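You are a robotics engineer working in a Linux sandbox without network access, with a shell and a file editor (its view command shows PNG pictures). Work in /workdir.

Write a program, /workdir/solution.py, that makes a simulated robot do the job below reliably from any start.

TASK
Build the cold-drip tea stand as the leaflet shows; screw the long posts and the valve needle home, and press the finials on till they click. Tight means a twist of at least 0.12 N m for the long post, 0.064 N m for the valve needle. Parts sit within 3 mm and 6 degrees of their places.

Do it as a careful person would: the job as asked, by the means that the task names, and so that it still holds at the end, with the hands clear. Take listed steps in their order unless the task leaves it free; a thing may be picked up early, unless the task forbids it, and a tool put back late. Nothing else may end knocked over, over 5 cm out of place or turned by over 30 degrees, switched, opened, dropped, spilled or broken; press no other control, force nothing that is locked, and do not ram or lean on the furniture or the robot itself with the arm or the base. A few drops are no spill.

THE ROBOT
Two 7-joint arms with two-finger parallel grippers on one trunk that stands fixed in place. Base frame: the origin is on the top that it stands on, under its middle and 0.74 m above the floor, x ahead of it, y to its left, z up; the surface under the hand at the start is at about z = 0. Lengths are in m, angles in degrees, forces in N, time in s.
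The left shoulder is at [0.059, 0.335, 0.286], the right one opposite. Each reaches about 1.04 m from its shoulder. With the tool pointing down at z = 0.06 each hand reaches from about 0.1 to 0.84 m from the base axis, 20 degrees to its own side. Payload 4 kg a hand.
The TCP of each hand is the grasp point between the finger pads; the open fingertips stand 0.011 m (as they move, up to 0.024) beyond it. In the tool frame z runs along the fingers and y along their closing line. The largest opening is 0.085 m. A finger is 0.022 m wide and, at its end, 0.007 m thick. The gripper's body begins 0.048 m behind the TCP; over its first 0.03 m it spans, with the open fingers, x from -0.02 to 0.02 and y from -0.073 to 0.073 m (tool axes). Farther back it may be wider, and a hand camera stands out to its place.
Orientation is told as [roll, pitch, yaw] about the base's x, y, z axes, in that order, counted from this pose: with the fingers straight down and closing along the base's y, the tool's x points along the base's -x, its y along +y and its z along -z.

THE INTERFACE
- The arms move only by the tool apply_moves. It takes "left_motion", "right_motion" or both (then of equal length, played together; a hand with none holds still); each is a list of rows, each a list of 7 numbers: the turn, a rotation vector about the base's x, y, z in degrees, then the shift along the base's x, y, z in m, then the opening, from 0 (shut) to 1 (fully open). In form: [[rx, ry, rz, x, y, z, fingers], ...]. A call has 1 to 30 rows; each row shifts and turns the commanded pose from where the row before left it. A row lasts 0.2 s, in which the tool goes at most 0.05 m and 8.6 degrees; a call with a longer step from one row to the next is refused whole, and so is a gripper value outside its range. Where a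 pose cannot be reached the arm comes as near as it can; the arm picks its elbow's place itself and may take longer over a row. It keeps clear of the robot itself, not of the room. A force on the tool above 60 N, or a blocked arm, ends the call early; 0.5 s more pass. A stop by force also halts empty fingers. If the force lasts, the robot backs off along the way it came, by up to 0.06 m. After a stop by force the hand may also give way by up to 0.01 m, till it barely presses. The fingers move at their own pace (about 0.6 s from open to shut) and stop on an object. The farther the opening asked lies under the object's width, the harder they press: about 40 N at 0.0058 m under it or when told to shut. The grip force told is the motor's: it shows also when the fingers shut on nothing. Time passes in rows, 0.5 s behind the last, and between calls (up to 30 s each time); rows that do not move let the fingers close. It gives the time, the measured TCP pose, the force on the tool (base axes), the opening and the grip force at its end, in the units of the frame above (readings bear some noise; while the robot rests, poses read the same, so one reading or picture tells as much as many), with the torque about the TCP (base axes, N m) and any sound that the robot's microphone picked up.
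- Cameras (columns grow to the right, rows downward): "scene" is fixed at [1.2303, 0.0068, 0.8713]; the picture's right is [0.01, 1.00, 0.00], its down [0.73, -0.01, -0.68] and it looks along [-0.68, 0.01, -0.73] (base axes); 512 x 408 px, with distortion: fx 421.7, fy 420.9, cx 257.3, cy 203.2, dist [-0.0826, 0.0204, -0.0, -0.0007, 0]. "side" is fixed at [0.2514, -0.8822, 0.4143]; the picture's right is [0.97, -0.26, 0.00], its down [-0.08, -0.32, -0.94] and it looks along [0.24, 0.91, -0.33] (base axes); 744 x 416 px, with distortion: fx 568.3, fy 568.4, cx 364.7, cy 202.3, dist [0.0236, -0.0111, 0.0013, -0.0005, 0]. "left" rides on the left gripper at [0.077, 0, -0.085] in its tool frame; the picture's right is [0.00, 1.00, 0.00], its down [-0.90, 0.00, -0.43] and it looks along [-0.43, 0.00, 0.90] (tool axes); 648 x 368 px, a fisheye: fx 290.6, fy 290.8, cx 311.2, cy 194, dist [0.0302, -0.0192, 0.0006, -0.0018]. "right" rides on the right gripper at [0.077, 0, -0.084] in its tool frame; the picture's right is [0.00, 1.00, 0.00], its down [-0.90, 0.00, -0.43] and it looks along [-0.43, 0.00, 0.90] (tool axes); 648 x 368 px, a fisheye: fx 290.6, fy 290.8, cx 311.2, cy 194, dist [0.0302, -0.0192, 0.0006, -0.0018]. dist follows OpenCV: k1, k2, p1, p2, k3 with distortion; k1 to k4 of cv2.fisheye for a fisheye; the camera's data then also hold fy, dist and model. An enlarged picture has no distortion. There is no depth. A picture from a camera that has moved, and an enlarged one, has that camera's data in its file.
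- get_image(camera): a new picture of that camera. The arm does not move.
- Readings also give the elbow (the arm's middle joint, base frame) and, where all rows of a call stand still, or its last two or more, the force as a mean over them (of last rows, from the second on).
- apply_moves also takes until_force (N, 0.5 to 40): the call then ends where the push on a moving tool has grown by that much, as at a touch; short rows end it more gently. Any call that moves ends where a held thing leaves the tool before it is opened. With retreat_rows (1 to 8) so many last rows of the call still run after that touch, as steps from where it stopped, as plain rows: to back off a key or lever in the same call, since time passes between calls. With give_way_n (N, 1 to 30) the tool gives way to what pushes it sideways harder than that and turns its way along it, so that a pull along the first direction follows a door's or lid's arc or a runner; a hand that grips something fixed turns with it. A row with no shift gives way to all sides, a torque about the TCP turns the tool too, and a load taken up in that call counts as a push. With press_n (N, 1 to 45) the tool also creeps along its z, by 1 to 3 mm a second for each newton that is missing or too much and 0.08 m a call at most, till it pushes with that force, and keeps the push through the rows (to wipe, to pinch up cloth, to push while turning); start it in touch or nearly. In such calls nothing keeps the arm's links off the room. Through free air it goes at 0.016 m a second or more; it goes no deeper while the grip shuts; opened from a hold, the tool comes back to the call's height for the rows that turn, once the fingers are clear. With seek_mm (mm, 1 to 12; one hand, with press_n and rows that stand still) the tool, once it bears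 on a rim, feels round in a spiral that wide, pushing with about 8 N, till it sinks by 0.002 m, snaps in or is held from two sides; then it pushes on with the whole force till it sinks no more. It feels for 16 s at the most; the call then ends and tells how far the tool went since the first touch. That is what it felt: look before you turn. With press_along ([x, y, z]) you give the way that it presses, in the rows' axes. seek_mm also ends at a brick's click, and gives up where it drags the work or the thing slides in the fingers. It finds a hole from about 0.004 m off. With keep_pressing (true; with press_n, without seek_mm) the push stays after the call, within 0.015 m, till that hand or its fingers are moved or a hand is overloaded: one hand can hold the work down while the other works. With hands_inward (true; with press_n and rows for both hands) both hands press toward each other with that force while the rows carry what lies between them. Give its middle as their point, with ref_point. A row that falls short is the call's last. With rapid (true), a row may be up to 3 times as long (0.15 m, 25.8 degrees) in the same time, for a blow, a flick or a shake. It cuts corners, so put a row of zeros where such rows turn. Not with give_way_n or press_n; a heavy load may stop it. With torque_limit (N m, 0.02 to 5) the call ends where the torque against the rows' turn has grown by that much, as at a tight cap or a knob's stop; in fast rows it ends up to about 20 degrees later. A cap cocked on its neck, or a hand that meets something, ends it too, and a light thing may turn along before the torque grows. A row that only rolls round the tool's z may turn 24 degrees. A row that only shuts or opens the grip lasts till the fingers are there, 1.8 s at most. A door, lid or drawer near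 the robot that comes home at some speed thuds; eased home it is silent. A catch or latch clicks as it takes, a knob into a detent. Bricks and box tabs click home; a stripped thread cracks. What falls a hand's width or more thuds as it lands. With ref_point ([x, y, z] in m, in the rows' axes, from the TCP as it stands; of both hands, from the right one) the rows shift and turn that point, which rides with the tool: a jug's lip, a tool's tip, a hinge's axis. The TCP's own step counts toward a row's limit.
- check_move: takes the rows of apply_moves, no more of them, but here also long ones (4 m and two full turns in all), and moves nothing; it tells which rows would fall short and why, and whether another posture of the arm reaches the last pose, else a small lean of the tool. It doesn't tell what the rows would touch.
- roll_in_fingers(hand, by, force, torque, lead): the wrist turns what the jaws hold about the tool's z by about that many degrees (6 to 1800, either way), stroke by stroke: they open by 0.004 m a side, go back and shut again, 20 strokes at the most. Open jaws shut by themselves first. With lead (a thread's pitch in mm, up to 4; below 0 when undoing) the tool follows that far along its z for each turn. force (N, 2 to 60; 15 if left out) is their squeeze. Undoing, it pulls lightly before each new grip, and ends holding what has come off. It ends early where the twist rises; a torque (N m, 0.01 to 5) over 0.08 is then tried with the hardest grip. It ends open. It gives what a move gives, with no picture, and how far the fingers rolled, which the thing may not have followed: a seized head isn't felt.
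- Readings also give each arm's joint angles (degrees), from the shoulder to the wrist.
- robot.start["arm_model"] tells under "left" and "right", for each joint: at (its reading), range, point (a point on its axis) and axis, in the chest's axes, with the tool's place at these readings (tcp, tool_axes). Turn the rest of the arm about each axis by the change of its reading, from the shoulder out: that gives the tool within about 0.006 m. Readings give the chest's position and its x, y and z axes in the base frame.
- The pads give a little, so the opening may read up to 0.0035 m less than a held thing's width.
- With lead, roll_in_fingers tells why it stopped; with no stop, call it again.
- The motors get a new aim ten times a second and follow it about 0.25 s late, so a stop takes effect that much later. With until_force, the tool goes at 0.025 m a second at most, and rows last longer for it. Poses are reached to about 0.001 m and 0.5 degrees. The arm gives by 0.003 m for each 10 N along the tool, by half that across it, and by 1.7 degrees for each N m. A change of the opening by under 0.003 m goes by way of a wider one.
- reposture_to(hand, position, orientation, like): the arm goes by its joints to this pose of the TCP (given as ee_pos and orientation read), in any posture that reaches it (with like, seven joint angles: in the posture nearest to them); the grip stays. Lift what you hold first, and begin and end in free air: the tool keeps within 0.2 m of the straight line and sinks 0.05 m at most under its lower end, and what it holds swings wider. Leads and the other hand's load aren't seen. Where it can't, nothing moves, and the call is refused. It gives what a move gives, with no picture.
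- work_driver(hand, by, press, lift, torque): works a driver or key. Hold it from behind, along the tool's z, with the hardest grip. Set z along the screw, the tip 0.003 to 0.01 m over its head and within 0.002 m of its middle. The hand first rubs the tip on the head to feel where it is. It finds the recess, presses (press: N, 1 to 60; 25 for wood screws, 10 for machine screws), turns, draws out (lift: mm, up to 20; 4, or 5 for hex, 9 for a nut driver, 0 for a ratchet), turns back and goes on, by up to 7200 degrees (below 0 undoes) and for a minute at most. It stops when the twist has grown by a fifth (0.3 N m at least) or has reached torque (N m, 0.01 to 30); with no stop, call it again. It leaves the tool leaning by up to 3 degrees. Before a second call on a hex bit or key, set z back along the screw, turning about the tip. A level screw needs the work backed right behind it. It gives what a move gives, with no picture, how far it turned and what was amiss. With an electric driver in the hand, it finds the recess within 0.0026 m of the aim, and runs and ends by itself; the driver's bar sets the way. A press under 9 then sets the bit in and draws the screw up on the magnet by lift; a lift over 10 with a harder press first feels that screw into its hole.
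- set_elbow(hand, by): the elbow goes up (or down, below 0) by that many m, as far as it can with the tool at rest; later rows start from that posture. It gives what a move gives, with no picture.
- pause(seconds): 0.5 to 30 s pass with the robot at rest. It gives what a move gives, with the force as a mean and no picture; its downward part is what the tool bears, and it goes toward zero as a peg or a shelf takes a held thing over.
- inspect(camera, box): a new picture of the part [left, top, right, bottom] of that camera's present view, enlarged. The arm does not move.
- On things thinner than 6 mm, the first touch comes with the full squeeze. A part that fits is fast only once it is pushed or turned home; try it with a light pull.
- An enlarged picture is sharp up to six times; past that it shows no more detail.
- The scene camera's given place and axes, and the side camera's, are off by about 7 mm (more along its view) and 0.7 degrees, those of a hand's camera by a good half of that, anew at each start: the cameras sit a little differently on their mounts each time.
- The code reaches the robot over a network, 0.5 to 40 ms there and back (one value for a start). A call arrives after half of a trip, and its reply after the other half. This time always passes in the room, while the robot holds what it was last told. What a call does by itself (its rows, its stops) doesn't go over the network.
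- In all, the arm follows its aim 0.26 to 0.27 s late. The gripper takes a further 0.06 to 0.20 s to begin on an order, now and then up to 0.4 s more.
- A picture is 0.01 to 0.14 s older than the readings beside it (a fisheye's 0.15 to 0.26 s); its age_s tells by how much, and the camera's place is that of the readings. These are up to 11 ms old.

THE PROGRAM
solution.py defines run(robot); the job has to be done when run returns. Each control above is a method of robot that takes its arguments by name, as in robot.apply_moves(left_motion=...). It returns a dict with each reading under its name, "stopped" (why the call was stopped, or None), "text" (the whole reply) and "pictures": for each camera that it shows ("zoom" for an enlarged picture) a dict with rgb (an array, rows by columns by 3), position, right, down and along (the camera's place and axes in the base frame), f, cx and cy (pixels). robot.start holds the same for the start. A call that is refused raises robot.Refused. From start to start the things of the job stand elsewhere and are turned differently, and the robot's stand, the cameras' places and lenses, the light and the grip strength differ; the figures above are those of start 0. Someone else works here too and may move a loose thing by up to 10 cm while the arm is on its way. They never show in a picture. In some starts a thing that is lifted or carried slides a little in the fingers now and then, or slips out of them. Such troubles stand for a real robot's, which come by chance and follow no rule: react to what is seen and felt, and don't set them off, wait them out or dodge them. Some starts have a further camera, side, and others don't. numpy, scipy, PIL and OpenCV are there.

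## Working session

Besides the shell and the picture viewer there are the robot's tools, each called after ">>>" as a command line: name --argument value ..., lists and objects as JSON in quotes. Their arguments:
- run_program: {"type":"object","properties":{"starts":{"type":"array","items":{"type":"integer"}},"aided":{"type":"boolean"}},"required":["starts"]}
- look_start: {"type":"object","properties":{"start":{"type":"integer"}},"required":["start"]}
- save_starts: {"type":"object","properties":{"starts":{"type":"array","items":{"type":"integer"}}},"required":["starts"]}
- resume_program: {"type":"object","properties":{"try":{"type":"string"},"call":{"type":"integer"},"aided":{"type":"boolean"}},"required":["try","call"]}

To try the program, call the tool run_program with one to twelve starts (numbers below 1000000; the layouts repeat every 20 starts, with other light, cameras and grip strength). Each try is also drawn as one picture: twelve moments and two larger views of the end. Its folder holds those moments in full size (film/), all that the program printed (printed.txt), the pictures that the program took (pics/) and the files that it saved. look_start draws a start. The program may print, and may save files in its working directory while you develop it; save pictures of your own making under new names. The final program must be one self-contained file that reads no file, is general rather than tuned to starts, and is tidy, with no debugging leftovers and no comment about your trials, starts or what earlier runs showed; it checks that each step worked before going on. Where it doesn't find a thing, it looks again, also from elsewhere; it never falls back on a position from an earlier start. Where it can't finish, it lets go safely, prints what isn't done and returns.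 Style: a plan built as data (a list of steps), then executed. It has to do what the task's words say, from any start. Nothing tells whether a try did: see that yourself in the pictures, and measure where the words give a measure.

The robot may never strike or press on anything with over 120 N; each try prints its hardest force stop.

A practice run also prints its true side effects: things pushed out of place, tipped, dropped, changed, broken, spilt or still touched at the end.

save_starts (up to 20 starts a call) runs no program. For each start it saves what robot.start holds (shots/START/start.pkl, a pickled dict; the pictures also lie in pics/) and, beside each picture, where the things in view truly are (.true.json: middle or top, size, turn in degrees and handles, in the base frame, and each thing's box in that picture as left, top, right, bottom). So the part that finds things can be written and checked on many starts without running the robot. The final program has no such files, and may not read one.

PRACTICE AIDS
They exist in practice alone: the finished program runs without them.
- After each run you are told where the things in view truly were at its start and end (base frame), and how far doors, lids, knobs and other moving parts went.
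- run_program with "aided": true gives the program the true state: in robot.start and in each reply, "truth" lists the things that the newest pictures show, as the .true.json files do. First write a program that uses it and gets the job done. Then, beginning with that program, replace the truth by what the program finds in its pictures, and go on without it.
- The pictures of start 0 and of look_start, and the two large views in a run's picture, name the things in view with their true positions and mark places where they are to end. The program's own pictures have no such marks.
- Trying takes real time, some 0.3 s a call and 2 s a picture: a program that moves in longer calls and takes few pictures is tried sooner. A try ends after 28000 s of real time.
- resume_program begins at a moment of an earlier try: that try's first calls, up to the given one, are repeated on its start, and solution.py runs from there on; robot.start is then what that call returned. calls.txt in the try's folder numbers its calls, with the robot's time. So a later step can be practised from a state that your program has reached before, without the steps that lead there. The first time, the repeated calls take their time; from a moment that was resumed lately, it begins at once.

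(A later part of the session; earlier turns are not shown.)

>>> run_program --starts '[240,242,243,245,248,252,253,254,256,257,250,241]' --aided true

```text
start 240: the program ran to its end; ended at 1099 s after 695 calls; force stops 0; side effects: none; picture: runs/023_start240/film.png
truly, at the start (base frame, m): stand plinth middle [0.484, 0.053, 0.024], turned 45.0 degrees; cork coaster middle [0.803, 0.095, 0.016], turned 104.0 degrees; white beaker middle [0.549, -0.103, 0.042], turned 164.0 degrees; stand shelf middle [0.371, -0.18, 0.025], turned 45.0 degrees; short post middle [0.173, -0.102, 0.054], turned 109.0 degrees; stand shelf middle [0.433, -0.243, 0.025], turned 45.0 degrees; short post middle [0.419, 0.131, 0.054], turned 158.0 degrees; green dripper middle [0.555, 0.209, 0.035], turned 45.0 degrees; leaf strainer middle [0.795, 0.308, 0.023], turned 106.0 degrees; red spreader middle [0.673, 0.055, 0.022], turned -132.0 degrees; water tank middle [0.658, 0.209, 0.048], turned -144.0 degrees; tank lid middle [0.724, 0.386, 0.008], turned 56.0 degrees; long post middle [0.202, -0.131, 0.07], turned 45.0 degrees; brass finial middle [0.132, -0.158, 0.01], turned 173.0 degrees; long post middle [0.251, -0.081, 0.07], turned 45.0 degrees; brass finial middle [0.256, -0.181, 0.02], turned -144.0 degrees
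truly, at the end (base frame, m): stand plinth middle [0.485, 0.053, 0.024], turned 45.0 degrees; cork coaster middle [0.485, 0.053, 0.032], turned 12.0 degrees; white beaker middle [0.484, 0.053, 0.07], turned 159.0 degrees; stand shelf middle [0.485, 0.053, 0.131], turned 45.0 degrees; short post middle [0.173, -0.102, 0.054], turned 109.0 degrees; stand shelf middle [0.433, -0.243, 0.025], turned 45.0 degrees; short post middle [0.419, 0.131, 0.054], turned 158.0 degrees; green dripper middle [0.485, 0.052, 0.137], turned 43.0 degrees; leaf strainer middle [0.456, 0.341, 0.023], turned 81.0 degrees; red spreader middle [0.673, 0.055, 0.022], turned -132.0 degrees; water tank middle [0.658, 0.209, 0.048], turned -144.0 degrees; tank lid middle [0.724, 0.386, 0.008], turned 56.0 degrees; long post middle [0.432, 0.0, 0.086], turned 100.0 degrees; brass finial middle [0.132, -0.158, 0.01], turned 173.0 degrees; long post middle [0.539, 0.106, 0.086], turned 55.0 degrees; brass finial middle [0.256, -0.181, 0.02], turned -144.0 degrees
[269] strainer: it was let fall
[340] strainer: it is not in its place
[411] strainer: it is not in its place
[482] strainer: it is not in its place
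[552] strainer: it is not in its place
[622] strainer: it is not in its place
[693] strainer: it is not in its place
[693] Not done: strainer, spreader, short post, short post, shelf, finial, finial, tank, needle, lid
clock 1099 calls 695 cpu 162 mem 223

start 242: the program ran to its end; ended at 1493 s after 886 calls; force stops 0; side effects: none; picture: runs/023_start242/film.png
truly, at the start (base frame, m): stand plinth middle [0.514, 0.103, 0.024], turned 134.0 degrees; cork coaster middle [0.825, 0.085, 0.016], turned -123.0 degrees; white beaker middle [0.698, 0.063, 0.042], turned -129.0 degrees; stand shelf middle [0.385, -0.174, 0.025], turned 45.0 degrees; short post middle [0.287, -0.184, 0.054], turned 27.0 degrees; stand shelf middle [0.447, -0.236, 0.025], turned 45.0 degrees; short post middle [0.387, 0.018, 0.054], turned -171.0 degrees; green dripper middle [0.6, 0.281, 0.035], turned -64.0 degrees; leaf strainer middle [0.648, 0.41, 0.023], turned 107.0 degrees; red spreader middle [0.778, 0.342, 0.012], turned -73.0 degrees; water tank middle [0.523, -0.091, 0.048], turned -63.0 degrees; tank lid middle [0.699, -0.054, 0.017], turned -121.0 degrees; long post middle [0.215, -0.125, 0.07], turned 45.0 degrees; brass finial middle [0.325, 0.029, 0.02], turned 36.0 degrees; long post middle [0.264, -0.076, 0.07], turned 45.0 degrees; brass finial middle [0.585, -0.046, 0.02], turned -80.0 degrees
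truly, at the end (base frame, m): stand plinth middle [0.514, 0.103, 0.024], turned 134.0 degrees; cork coaster middle [0.514, 0.103, 0.032], turned 178.0 degrees; white beaker middle [0.515, 0.102, 0.07], turned -139.0 degrees; stand shelf middle [0.515, 0.103, 0.131], turned -46.0 degrees; short post middle [0.567, 0.049, 0.18], turned 31.0 degrees; stand shelf middle [0.515, 0.103, 0.211], turned 134.0 degrees; short post middle [0.462, 0.157, 0.18], turned -171.0 degrees; green dripper middle [0.515, 0.102, 0.137], turned -69.0 degrees; leaf strainer middle [0.515, 0.103, 0.149], turned 3.0 degrees; red spreader middle [0.515, 0.104, 0.177], turned -79.0 degrees; water tank middle [0.514, 0.102, 0.245], turned -58.0 degrees; tank lid middle [0.514, 0.102, 0.284], turned -79.0 degrees; long post middle [0.462, 0.157, 0.086], turned 54.0 degrees; brass finial middle [0.567, 0.049, 0.226], turned 37.0 degrees; long post middle [0.566, 0.049, 0.086], turned 111.0 degrees; brass finial middle [0.462, 0.157, 0.226], turned -80.0 degrees
[76] long post: it was let fall
[108] long post: no hand can take it
[193] long post: it slipped out of the fingers
[307] coaster: it was let fall
[424] strainer: it was let fall
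[502] spreader: it was let fall
[698] needle: it was let fall
[740] needle: the fingers did not close on it
[762] needle: it slipped out of the fingers
[763] needle: the left arm did not get through (stopped in row 4 (left hand): the held thing left the tool; the commanded pose is now the measured one)
[764] needle: the left arm did not get through (stopped in row 2 (left hand): the held thing left the tool; the commanded pose is now the measured one)
[836] lid: it was let fall
[884] The stand is built.
clock 1493 calls 886 cpu 164 mem 188

start 243: the program ran to its end; ended at 1465 s after 951 calls; force stops 0; side effects: drip spreader on the floor; picture: runs/023_start243/film.png
truly, at the start (base frame, m): stand plinth middle [0.403, 0.027, 0.024], turned 36.0 degrees; cork coaster middle [0.742, 0.151, 0.016], turned 135.0 degrees; white beaker middle [0.48, -0.08, 0.042], turned -165.0 degrees; stand shelf middle [0.371, -0.18, 0.025], turned 45.0 degrees; short post middle [0.158, -0.076, 0.044], turned 111.0 degrees; stand shelf middle [0.433, -0.243, 0.025], turned 45.0 degrees; short post middle [0.626, -0.139, 0.044], turned 169.0 degrees; green dripper middle [0.815, 0.281, 0.029], turned -152.0 degrees; leaf strainer middle [0.577, 0.358, 0.023], turned 9.0 degrees; red spreader middle [0.687, 0.262, 0.022], turned 30.0 degrees; water tank middle [0.82, 0.105, 0.048], turned -162.0 degrees; tank lid middle [0.769, 0.354, 0.008], turned 24.0 degrees; long post middle [0.202, -0.131, 0.07], turned 45.0 degrees; brass finial middle [0.272, -0.17, 0.02], turned 81.0 degrees; long post middle [0.251, -0.081, 0.07], turned 45.0 degrees; brass finial middle [0.511, -0.011, 0.02], turned 59.0 degrees
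truly, at the end (base frame, m): stand plinth middle [0.403, 0.027, 0.024], turned 36.0 degrees; cork coaster middle [0.403, 0.027, 0.032], turned 77.0 degrees; white beaker middle [0.403, 0.028, 0.07], turned -165.0 degrees; stand shelf middle [0.371, -0.181, 0.025], turned 45.0 degrees; short post middle [0.158, -0.076, 0.044], turned 111.0 degrees; stand shelf middle [0.403, 0.026, 0.131], turned 36.0 degrees; short post middle [0.626, -0.139, 0.044], turned 169.0 degrees; green dripper middle [0.402, 0.026, 0.137], turned -155.0 degrees; leaf strainer middle [0.403, 0.026, 0.149], turned 13.0 degrees; red spreader middle [0.762, -0.822, -0.727], turned 128.0 degrees; water tank middle [0.82, 0.105, 0.048], turned -162.0 degrees; tank lid middle [0.769, 0.354, 0.008], turned 24.0 degrees; long post middle [0.342, -0.017, 0.086], turned -88.0 degrees; brass finial middle [0.272, -0.17, 0.02], turned 81.0 degrees; long post middle [0.464, 0.071, 0.086], turned 55.0 degrees; brass finial middle [0.511, -0.011, 0.02], turned 59.0 degrees
[77] long post: it was let fall
[186] long post: it was let fall
[257] long post: it is not in its place
[525] spreader: it was let fall
[595] spreader: it is not in its place
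[666] spreader: it is not in its place
[737] spreader: it is not in its place
[807] spreader: it is not in its place
[878] spreader: it is not in its place
[949] spreader: it is not in its place
[949] Not done: spreader, short post, short post, shelf, finial, finial, tank, needle, lid
clock 1465 calls 951 cpu 186 mem 224

start 245: the program ran to its end; ended at 1107 s after 613 calls; force stops 0; side effects: none; picture: runs/023_start245/film.png
truly, at the start (base frame, m): stand plinth middle [0.486, 0.051, 0.024], turned 46.0 degrees; cork coaster middle [0.687, 0.049, 0.016], turned -11.0 degrees; white beaker middle [0.617, -0.093, 0.042], turned 127.0 degrees; stand shelf middle [0.377, -0.184, 0.025], turned 46.0 degrees; short post middle [0.593, 0.014, 0.054], turned 29.0 degrees; stand shelf middle [0.44, -0.245, 0.025], turned 46.0 degrees; short post middle [0.363, -0.044, 0.054], turned 66.0 degrees; green dripper middle [0.724, 0.177, 0.035], turned 45.0 degrees; leaf strainer middle [0.612, 0.436, 0.022], turned -125.0 degrees; red spreader middle [0.547, 0.215, 0.022], turned 71.0 degrees; water tank middle [0.621, 0.178, 0.048], turned -43.0 degrees; tank lid middle [0.808, 0.147, 0.018], turned 161.0 degrees; long post middle [0.206, -0.138, 0.07], turned 46.0 degrees; brass finial middle [0.128, -0.196, 0.01], turned 88.0 degrees; long post middle [0.255, -0.087, 0.07], turned 46.0 degrees; brass finial middle [0.318, 0.012, 0.02], turned 68.0 degrees
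truly, at the end (base frame, m): stand plinth middle [0.487, 0.051, 0.024], turned 46.0 degrees; cork coaster middle [0.486, 0.052, 0.032], turned -13.0 degrees; white beaker middle [0.487, 0.051, 0.07], turned 154.0 degrees; stand shelf middle [0.487, 0.05, 0.211], turned 46.0 degrees; short post middle [0.539, 0.105, 0.18], turned 32.0 degrees; stand shelf middle [0.486, 0.051, 0.131], turned 46.0 degrees; short post middle [0.435, -0.003, 0.18], turned 71.0 degrees; green dripper middle [0.486, 0.05, 0.137], turned 44.0 degrees; leaf strainer middle [0.486, 0.051, 0.149], turned 126.0 degrees; red spreader middle [0.486, 0.051, 0.177], turned 71.0 degrees; water tank middle [0.487, 0.05, 0.245], turned -46.0 degrees; tank lid middle [0.487, 0.05, 0.284], turned 154.0 degrees; long post middle [0.435, -0.003, 0.086], turned 58.0 degrees; brass finial middle [0.539, 0.105, 0.226], turned 86.0 degrees; long post middle [0.539, 0.105, 0.086], turned 54.0 degrees; brass finial middle [0.435, -0.003, 0.226], turned 59.0 degrees
[361] shelf: it was let fall
[498] needle: it was let fall
[610] The stand is built.
clock 1106 calls 613 cpu 99 mem 189

start 248: the program ran to its end; ended at 1045 s after 684 calls; force stops 0; side effects: none; picture: runs/023_start248/film.png
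truly, at the start (base frame, m): stand plinth middle [0.489, 0.104, 0.024], turned -95.0 degrees; cork coaster middle [0.636, 0.087, 0.016], turned -12.0 degrees; white beaker middle [0.649, 0.005, 0.042], turned 109.0 degrees; stand shelf middle [0.54, -0.165, 0.025], turned 90.0 degrees; short post middle [0.345, -0.191, 0.054], turned 161.0 degrees; stand shelf middle [0.628, -0.165, 0.025], turned 90.0 degrees; short post middle [0.46, -0.048, 0.054], turned -53.0 degrees; green dripper middle [0.391, 0.278, 0.035], turned 4.0 degrees; leaf strainer middle [0.466, 0.437, 0.033], turned 72.0 degrees; red spreader middle [0.309, 0.353, 0.012], turned -9.0 degrees; water tank middle [0.515, 0.276, 0.048], turned 86.0 degrees; tank lid middle [0.654, 0.239, 0.018], turned 116.0 degrees; long post middle [0.385, -0.25, 0.07], turned 90.0 degrees; brass finial middle [0.367, 0.048, 0.02], turned 152.0 degrees; long post middle [0.385, -0.18, 0.07], turned 90.0 degrees; brass finial middle [0.321, -0.276, 0.014], turned 71.0 degrees
truly, at the end (base frame, m): stand plinth middle [0.489, 0.103, 0.024], turned -95.0 degrees; cork coaster middle [0.488, 0.102, 0.032], turned -65.0 degrees; white beaker middle [0.464, 0.066, 0.066], turned 131.0 degrees; stand shelf middle [0.54, -0.165, 0.025], turned 90.0 degrees; short post middle [0.345, -0.191, 0.054], turned 161.0 degrees; stand shelf middle [0.628, -0.165, 0.025], turned 90.0 degrees; short post middle [0.46, -0.048, 0.054], turned -53.0 degrees; green dripper middle [0.391, 0.278, 0.035], turned 4.0 degrees; leaf strainer middle [0.466, 0.437, 0.033], turned 72.0 degrees; red spreader middle [0.309, 0.353, 0.012], turned -9.0 degrees; water tank middle [0.515, 0.276, 0.048], turned 87.0 degrees; tank lid middle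 [0.654, 0.239, 0.018], turned 116.0 degrees; long post middle [0.495, 0.178, 0.086], turned 100.0 degrees; brass finial middle [0.367, 0.048, 0.02], turned 152.0 degrees; long post middle [0.483, 0.028, 0.086], turned 34.0 degrees; brass finial middle [0.321, -0.276, 0.014], turned 71.0 degrees
[77] long post: it was let fall
[258] beaker: it was let fall
[328] beaker: it is not in its place
[399] beaker: it is not in its place
[470] beaker: it is not in its place
[540] beaker: it is not in its place
[611] beaker: it is not in its place
[682] beaker: it is not in its place
[682] Not done: beaker, shelf, dripper, strainer, spreader, short post, short post, shelf, finial, finial, tank, needle, lid
clock 1045 calls 684 cpu 153 mem 223

start 252: the program ran to its end; ended at 1075 s after 659 calls; force stops 0; side effects: none; picture: runs/023_start252/film.png
truly, at the start (base frame, m): stand plinth middle [0.455, 0.03, 0.024], turned 90.0 degrees; cork coaster middle [0.562, 0.084, 0.016], turned -155.0 degrees; white beaker middle [0.674, -0.071, 0.042], turned 164.0 degrees; stand shelf middle [0.54, -0.215, 0.025], turned 90.0 degrees; short post middle [0.338, -0.281, 0.054], turned -100.0 degrees; stand shelf middle [0.628, -0.215, 0.025], turned 90.0 degrees; short post middle [0.689, -0.171, 0.044], turned 137.0 degrees; green dripper middle [0.302, 0.376, 0.025], turned -99.0 degrees; leaf strainer middle [0.64, 0.193, 0.033], turned -104.0 degrees; red spreader middle [0.416, 0.186, 0.022], turned -80.0 degrees; water tank middle [0.534, 0.444, 0.038], turned 61.0 degrees; tank lid middle [0.389, 0.322, 0.018], turned -61.0 degrees; long post middle [0.385, -0.3, 0.07], turned 90.0 degrees; brass finial middle [0.687, -0.285, 0.01], turned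 -49.0 degrees; long post middle [0.385, -0.23, 0.07], turned 90.0 degrees; brass finial middle [0.444, -0.315, 0.02], turned -144.0 degrees
truly, at the end (base frame, m): stand plinth middle [0.456, 0.03, 0.024], turned 90.0 degrees; cork coaster middle [0.455, 0.031, 0.032], turned -130.0 degrees; white beaker middle [0.454, 0.03, 0.07], turned 121.0 degrees; stand shelf middle [0.509, -0.086, 0.024], turned -152.0 degrees; short post middle [0.456, 0.106, 0.18], turned -103.0 degrees; stand shelf middle [0.456, 0.03, 0.131], turned -90.0 degrees; short post middle [0.456, -0.045, 0.18], turned 133.0 degrees; green dripper middle [0.456, 0.029, 0.137], turned -98.0 degrees; leaf strainer middle [0.456, 0.03, 0.149], turned -109.0 degrees; red spreader middle [0.456, 0.03, 0.177], turned -75.0 degrees; water tank middle [0.534, 0.444, 0.038], turned 61.0 degrees; tank lid middle [0.389, 0.322, 0.018], turned -61.0 degrees; long post middle [0.456, -0.045, 0.086], turned 99.0 degrees; brass finial middle [0.687, -0.285, 0.01], turned -49.0 degrees; long post middle [0.456, 0.105, 0.086], turned 94.0 degrees; brass finial middle [0.444, -0.315, 0.02], turned -144.0 degrees
[223] shelf: it was let fall
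[407] shelf: no hand can take it
[449] shelf: no hand can take it
[491] shelf: no hand can take it
[533] shelf: no hand can take it
[575] shelf: no hand can take it
[617] shelf: no hand can take it
[659] shelf: no hand can take it
[659] Not done: shelf, finial, finial, tank, needle, lid
clock 1075 calls 659 cpu 106 mem 189

start 253: the program ran to its end; ended at 1627 s after 1080 calls; force stops 0; side effects: none; picture: runs/023_start253/film.png
truly, at the start (base frame, m): stand plinth middle [0.484, 0.053, 0.024], turned 45.0 degrees; cork coaster middle [0.663, -0.05, 0.016], turned 108.0 degrees; white beaker middle [0.745, 0.018, 0.042], turned 146.0 degrees; stand shelf middle [0.371, -0.18, 0.025], turned 45.0 degrees; short post middle [0.115, -0.138, 0.044], turned -82.0 degrees; stand shelf middle [0.433, -0.243, 0.025], turned 45.0 degrees; short post middle [0.483, -0.117, 0.054], turned -19.0 degrees; green dripper middle [0.837, 0.259, 0.025], turned 67.0 degrees; leaf strainer middle [0.847, 0.15, 0.033], turned -38.0 degrees; red spreader middle [0.574, 0.334, 0.016], turned 135.0 degrees; water tank middle [0.742, 0.294, 0.048], turned 92.0 degrees; tank lid middle [0.676, 0.154, 0.018], turned 63.0 degrees; long post middle [0.202, -0.131, 0.07], turned 45.0 degrees; brass finial middle [0.298, -0.283, 0.02], turned -15.0 degrees; long post middle [0.251, -0.081, 0.07], turned 45.0 degrees; brass finial middle [0.569, -0.197, 0.01], turned -127.0 degrees
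truly, at the end (base frame, m): stand plinth middle [0.485, 0.054, 0.024], turned 45.0 degrees; cork coaster middle [0.485, 0.054, 0.032], turned 99.0 degrees; white beaker middle [0.485, 0.053, 0.07], turned 91.0 degrees; stand shelf middle [0.485, 0.054, 0.131], turned 45.0 degrees; short post middle [0.538, 0.107, 0.18], turned -76.0 degrees; stand shelf middle [0.485, 0.054, 0.211], turned 45.0 degrees; short post middle [0.432, 0.001, 0.18], turned 31.0 degrees; green dripper middle [0.485, 0.053, 0.137], turned 76.0 degrees; leaf strainer middle [0.484, 0.053, 0.149], turned -29.0 degrees; red spreader middle [0.483, 0.054, 0.177], turned 30.0 degrees; water tank middle [0.486, 0.054, 0.245], turned 84.0 degrees; tank lid middle [0.676, 0.154, 0.018], turned 63.0 degrees; long post middle [0.538, 0.107, 0.086], turned 59.0 degrees; brass finial middle [0.432, 0.001, 0.226], turned 76.0 degrees; long post middle [0.432, 0.001, 0.086], turned 55.0 degrees; brass finial middle [0.538, 0.107, 0.226], turned -56.0 degrees
[75] long post: it slipped out of the fingers
[77] long post: the left arm did not get through (stopped in row 1 (left hand): the held thing left the tool; the commanded pose is now the measured one)
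[294] dripper: it does not go in
[470] finial: it was let fall
[530] finial: the fingers met something
[565] finial: it slipped out of the fingers
[649] needle: it was let fall
[720] needle: it is not in its place
[791] needle: it is not in its place
[863] needle: it is not in its place
[935] needle: it is not in its place
[1006] needle: it is not in its place
[1077] needle: it is not in its place
[1077] Not done: needle, lid
clock 1627 calls 1080 cpu 152 mem 225

start 254: the program ran to its end; ended at 749 s after 340 calls; force stops 0; side effects: none; picture: runs/023_start254/film.png
truly, at the start (base frame, m): stand plinth middle [0.477, 0.032, 0.024], turned -143.0 degrees; cork coaster middle [0.704, 0.006, 0.016], turned 143.0 degrees; white beaker middle [0.615, 0.133, 0.042], turned 120.0 degrees; stand shelf middle [0.371, -0.18, 0.025], turned 45.0 degrees; short post middle [0.141, -0.079, 0.044], turned 87.0 degrees; stand shelf middle [0.433, -0.243, 0.025], turned 45.0 degrees; short post middle [0.496, -0.274, 0.044], turned -173.0 degrees; green dripper middle [0.733, 0.28, 0.035], turned -145.0 degrees; leaf strainer middle [0.783, 0.096, 0.033], turned 123.0 degrees; red spreader middle [0.647, 0.354, 0.022], turned 42.0 degrees; water tank middle [0.554, 0.256, 0.048], turned 56.0 degrees; tank lid middle [0.859, 0.179, 0.018], turned 98.0 degrees; long post middle [0.202, -0.131, 0.07], turned 45.0 degrees; brass finial middle [0.221, -0.056, 0.02], turned 30.0 degrees; long post middle [0.251, -0.081, 0.07], turned 45.0 degrees; brass finial middle [0.42, 0.154, 0.02], turned -47.0 degrees
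truly, at the end (base frame, m): stand plinth middle [0.478, 0.031, 0.024], turned -143.0 degrees; cork coaster middle [0.477, 0.031, 0.032], turned 157.0 degrees; white beaker middle [0.477, 0.032, 0.07], turned 128.0 degrees; stand shelf middle [0.477, 0.031, 0.131], turned 37.0 degrees; short post middle [0.141, -0.079, 0.044], turned 87.0 degrees; stand shelf middle [0.433, -0.243, 0.025], turned 45.0 degrees; short post middle [0.496, -0.274, 0.044], turned -173.0 degrees; green dripper middle [0.463, 0.236, 0.027], turned 138.0 degrees; leaf strainer middle [0.783, 0.096, 0.033], turned 123.0 degrees; red spreader middle [0.647, 0.354, 0.022], turned 42.0 degrees; water tank middle [0.551, 0.197, 0.048], turned 52.0 degrees; tank lid middle [0.859, 0.179, 0.018], turned 98.0 degrees; long post middle [0.418, -0.014, 0.086], turned 43.0 degrees; brass finial middle [0.221, -0.056, 0.02], turned 30.0 degrees; long post middle [0.537, 0.076, 0.086], turned 58.0 degrees; brass finial middle [0.42, 0.154, 0.02], turned -47.0 degrees
[244] dripper: it was let fall
[276] dripper: no hand can take it
[288] dripper: no hand can take it
[301] dripper: no hand can take it
[314] dripper: no hand can take it
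[327] dripper: no hand can take it
[340] dripper: no hand can take it
[340] Not done: dripper, strainer, spreader, short post, short post, shelf, finial, finial, tank, needle, lid
clock 749 calls 340 cpu 162 mem 187

start 256: the program ran to its end; ended at 899 s after 595 calls; force stops 0; side effects: none; picture: runs/023_start256/film.png
truly, at the start (base frame, m): stand plinth middle [0.494, 0.061, 0.024], turned 45.0 degrees; cork coaster middle [0.625, -0.018, 0.016], turned -37.0 degrees; white beaker middle [0.568, -0.131, 0.042], turned -85.0 degrees; stand shelf middle [0.38, -0.171, 0.025], turned 45.0 degrees; short post middle [0.163, -0.17, 0.044], turned 132.0 degrees; stand shelf middle [0.442, -0.234, 0.025], turned 45.0 degrees; short post middle [0.275, -0.15, 0.054], turned 51.0 degrees; green dripper middle [0.551, 0.222, 0.035], turned -2.0 degrees; leaf strainer middle [0.634, 0.344, 0.033], turned -140.0 degrees; red spreader middle [0.862, 0.163, 0.022], turned -40.0 degrees; water tank middle [0.705, 0.301, 0.048], turned -65.0 degrees; tank lid middle [0.807, 0.064, 0.018], turned -175.0 degrees; long post middle [0.21, -0.121, 0.07], turned 45.0 degrees; brass finial middle [0.258, -0.01, 0.02], turned 41.0 degrees; long post middle [0.26, -0.072, 0.07], turned 45.0 degrees; brass finial middle [0.348, 0.053, 0.02], turned -30.0 degrees
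truly, at the end (base frame, m): stand plinth middle [0.495, 0.061, 0.024], turned 45.0 degrees; cork coaster middle [0.495, 0.061, 0.032], turned -50.0 degrees; white beaker middle [0.494, 0.061, 0.07], turned -51.0 degrees; stand shelf middle [0.38, -0.171, 0.025], turned 45.0 degrees; short post middle [0.163, -0.17, 0.044], turned 132.0 degrees; stand shelf middle [0.495, 0.061, 0.131], turned 44.0 degrees; short post middle [0.275, -0.15, 0.054], turned 51.0 degrees; green dripper middle [0.467, 0.026, 0.161], turned 10.0 degrees; leaf strainer middle [0.634, 0.344, 0.033], turned -140.0 degrees; red spreader middle [0.862, 0.163, 0.022], turned -40.0 degrees; water tank middle [0.705, 0.301, 0.048], turned -65.0 degrees; tank lid middle [0.807, 0.064, 0.018], turned -175.0 degrees; long post middle [0.442, 0.008, 0.086], turned 58.0 degrees; brass finial middle [0.258, -0.01, 0.02], turned 41.0 degrees; long post middle [0.549, 0.113, 0.086], turned 57.0 degrees; brass finial middle [0.348, 0.053, 0.02], turned -30.0 degrees
[239] dripper: it was let fall
[241] dripper: the left arm did not get through (stopped in row 3 (left hand): the held thing left the tool; the commanded pose is now the measured one)
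[311] dripper: it is not in its place
[381] dripper: it is not in its place
[451] dripper: it is not in its place
[522] dripper: it is not in its place
[593] dripper: it is not in its place
[593] Not done: dripper, strainer, spreader, short post, short post, shelf, finial, finial, tank, needle, lid
clock 899 calls 595 cpu 102 mem 222

start 257: the program ran to its end; ended at 1181 s after 656 calls; force stops 0; side effects: none; picture: runs/023_start257/film.png
truly, at the start (base frame, m): stand plinth middle [0.484, 0.053, 0.024], turned 45.0 degrees; cork coaster middle [0.678, 0.045, 0.016], turned 114.0 degrees; white beaker middle [0.599, 0.237, 0.042], turned 53.0 degrees; stand shelf middle [0.371, -0.18, 0.025], turned 45.0 degrees; short post middle [0.387, 0.118, 0.054], turned -172.0 degrees; stand shelf middle [0.433, -0.243, 0.025], turned 45.0 degrees; short post middle [0.388, -0.067, 0.054], turned -84.0 degrees; green dripper middle [0.556, 0.364, 0.025], turned 159.0 degrees; leaf strainer middle [0.625, -0.04, 0.033], turned -142.0 degrees; red spreader middle [0.779, 0.344, 0.012], turned -24.0 degrees; water tank middle [0.475, 0.182, 0.048], turned 45.0 degrees; tank lid middle [0.824, 0.284, 0.008], turned -43.0 degrees; long post middle [0.202, -0.131, 0.07], turned 45.0 degrees; brass finial middle [0.32, 0.019, 0.02], turned 122.0 degrees; long post middle [0.251, -0.081, 0.07], turned 45.0 degrees; brass finial middle [0.275, -0.054, 0.02], turned -55.0 degrees
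truly, at the end (base frame, m): stand plinth middle [0.484, 0.053, 0.024], turned 45.0 degrees; cork coaster middle [0.484, 0.053, 0.032], turned 111.0 degrees; white beaker middle [0.485, 0.054, 0.07], turned 52.0 degrees; stand shelf middle [0.484, 0.053, 0.131], turned 45.0 degrees; short post middle [0.431, 0.0, 0.18], turned -106.0 degrees; stand shelf middle [0.484, 0.054, 0.211], turned 46.0 degrees; short post middle [0.537, 0.106, 0.18], turned -105.0 degrees; green dripper middle [0.483, 0.054, 0.137], turned 169.0 degrees; leaf strainer middle [0.483, 0.053, 0.149], turned -144.0 degrees; red spreader middle [0.483, 0.053, 0.177], turned -24.0 degrees; water tank middle [0.484, 0.055, 0.245], turned 37.0 degrees; tank lid middle [0.824, 0.284, 0.008], turned -43.0 degrees; long post middle [0.431, 0.0, 0.086], turned 66.0 degrees; brass finial middle [0.431, 0.0, 0.226], turned 128.0 degrees; long post middle [0.537, 0.106, 0.086], turned 46.0 degrees; brass finial middle [0.537, 0.106, 0.226], turned -51.0 degrees
[130] long post: it was let fall
[322] spreader: it was let fall
[384] short post: it was let fall
[560] needle: it was let fall
[592] needle: no hand can take it
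[604] needle: no hand can take it
[617] needle: no hand can take it
[630] needle: no hand can take it
[643] needle: no hand can take it
[656] needle: no hand can take it
[656] Not done: needle, lid
clock 1181 calls 656 cpu 175 mem 187

start 250: the program ran to its end; ended at 1102 s after 699 calls; force stops 0; side effects: none; picture: runs/023_start250/film.png
truly, at the start (base frame, m): stand plinth middle [0.484, 0.053, 0.024], turned 45.0 degrees; cork coaster middle [0.74, 0.11, 0.016], turned -78.0 degrees; white beaker middle [0.605, -0.118, 0.042], turned -162.0 degrees; stand shelf middle [0.371, -0.18, 0.025], turned 45.0 degrees; short post middle [0.129, -0.197, 0.011], turned -42.0 degrees; stand shelf middle [0.433, -0.243, 0.025], turned 45.0 degrees; short post middle [0.477, 0.177, 0.054], turned 28.0 degrees; green dripper middle [0.565, 0.346, 0.025], turned 110.0 degrees; leaf strainer middle [0.653, -0.038, 0.033], turned -85.0 degrees; red spreader middle [0.68, 0.36, 0.022], turned 130.0 degrees; water tank middle [0.687, 0.258, 0.048], turned -96.0 degrees; tank lid middle [0.777, 0.332, 0.008], turned 101.0 degrees; long post middle [0.202, -0.131, 0.07], turned 45.0 degrees; brass finial middle [0.405, -0.066, 0.02], turned -131.0 degrees; long post middle [0.251, -0.081, 0.07], turned 45.0 degrees; brass finial middle [0.578, 0.001, 0.02], turned 111.0 degrees
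truly, at the end (base frame, m): stand plinth middle [0.485, 0.053, 0.024], turned 45.0 degrees; cork coaster middle [0.483, 0.053, 0.032], turned -72.0 degrees; white beaker middle [0.47, 0.052, 0.07], turned -130.0 degrees; stand shelf middle [0.371, -0.18, 0.025], turned 45.0 degrees; short post middle [0.129, -0.197, 0.011], turned -42.0 degrees; stand shelf middle [0.433, -0.243, 0.025], turned 45.0 degrees; short post middle [0.477, 0.177, 0.054], turned 28.0 degrees; green dripper middle [0.565, 0.346, 0.025], turned 110.0 degrees; leaf strainer middle [0.653, -0.038, 0.033], turned -85.0 degrees; red spreader middle [0.68, 0.36, 0.022], turned 130.0 degrees; water tank middle [0.687, 0.258, 0.048], turned -96.0 degrees; tank lid middle [0.777, 0.332, 0.008], turned 101.0 degrees; long post middle [0.432, -0.001, 0.086], turned 44.0 degrees; brass finial middle [0.405, -0.066, 0.02], turned -131.0 degrees; long post middle [0.537, 0.106, 0.086], turned 49.0 degrees; brass finial middle [0.578, 0.001, 0.02], turned 111.0 degrees
[214] beaker: it was let fall
[294] beaker: it is not in its place
[374] beaker: it is not in its place
[455] beaker: it is not in its place
[535] beaker: it is not in its place
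[616] beaker: it is not in its place
[696] beaker: it is not in its place
[696] Not done: beaker, shelf, dripper, strainer, spreader, short post, short post, shelf, finial, finial, tank, needle, lid
clock 1102 calls 699 cpu 179 mem 224

start 241: the program ran to its end; ended at 1739 s after 1068 calls; force stops 0; side effects: none; picture: runs/023_start241/film.png
truly, at the start (base frame, m): stand plinth middle [0.484, 0.053, 0.024], turned 45.0 degrees; cork coaster middle [0.634, -0.042, 0.016], turned 113.0 degrees; white beaker middle [0.583, -0.11, 0.042], turned -121.0 degrees; stand shelf middle [0.371, -0.18, 0.025], turned 45.0 degrees; short post middle [0.124, -0.12, 0.044], turned 170.0 degrees; stand shelf middle [0.433, -0.243, 0.025], turned 45.0 degrees; short post middle [0.379, 0.172, 0.03], turned -136.0 degrees; green dripper middle [0.719, 0.09, 0.035], turned 171.0 degrees; leaf strainer middle [0.585, 0.37, 0.023], turned 146.0 degrees; red spreader middle [0.674, 0.291, 0.022], turned 86.0 degrees; water tank middle [0.794, 0.166, 0.048], turned 114.0 degrees; tank lid middle [0.821, 0.288, 0.008], turned -52.0 degrees; long post middle [0.202, -0.131, 0.07], turned 45.0 degrees; brass finial middle [0.272, -0.334, 0.011], turned 137.0 degrees; long post middle [0.251, -0.081, 0.07], turned 45.0 degrees; brass finial middle [0.552, -0.182, 0.02], turned -115.0 degrees
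truly, at the end (base frame, m): stand plinth middle [0.485, 0.052, 0.024], turned 45.0 degrees; cork coaster middle [0.485, 0.052, 0.032], turned 102.0 degrees; white beaker middle [0.485, 0.052, 0.07], turned -87.0 degrees; stand shelf middle [0.371, -0.18, 0.025], turned 45.0 degrees; short post middle [0.124, -0.12, 0.044], turned 170.0 degrees; stand shelf middle [0.485, 0.052, 0.131], turned 45.0 degrees; short post middle [0.379, 0.173, 0.031], turned -134.0 degrees; green dripper middle [0.485, 0.052, 0.137], turned -178.0 degrees; leaf strainer middle [0.418, 0.126, 0.039], turned -92.0 degrees; red spreader middle [0.674, 0.291, 0.022], turned 87.0 degrees; water tank middle [0.794, 0.166, 0.048], turned 114.0 degrees; tank lid middle [0.821, 0.288, 0.008], turned -52.0 degrees; long post middle [0.432, -0.001, 0.086], turned 40.0 degrees; brass finial middle [0.272, -0.334, 0.011], turned 137.0 degrees; long post middle [0.538, 0.106, 0.086], turned 58.0 degrees; brass finial middle [0.552, -0.182, 0.02], turned -115.0 degrees
[330] strainer: it was let fall
[438] strainer: it is not in its place
[580] strainer: it is not in its place
[690] strainer: it is not in its place
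[818] strainer: it is not in its place
[947] strainer: it is not in its place
[1068] strainer: no hand can take it
[1068] Not done: strainer, spreader, short post, short post, shelf, finial, finial, tank, needle, lid
clock 1739 calls 1068 cpu 323 mem 224
```

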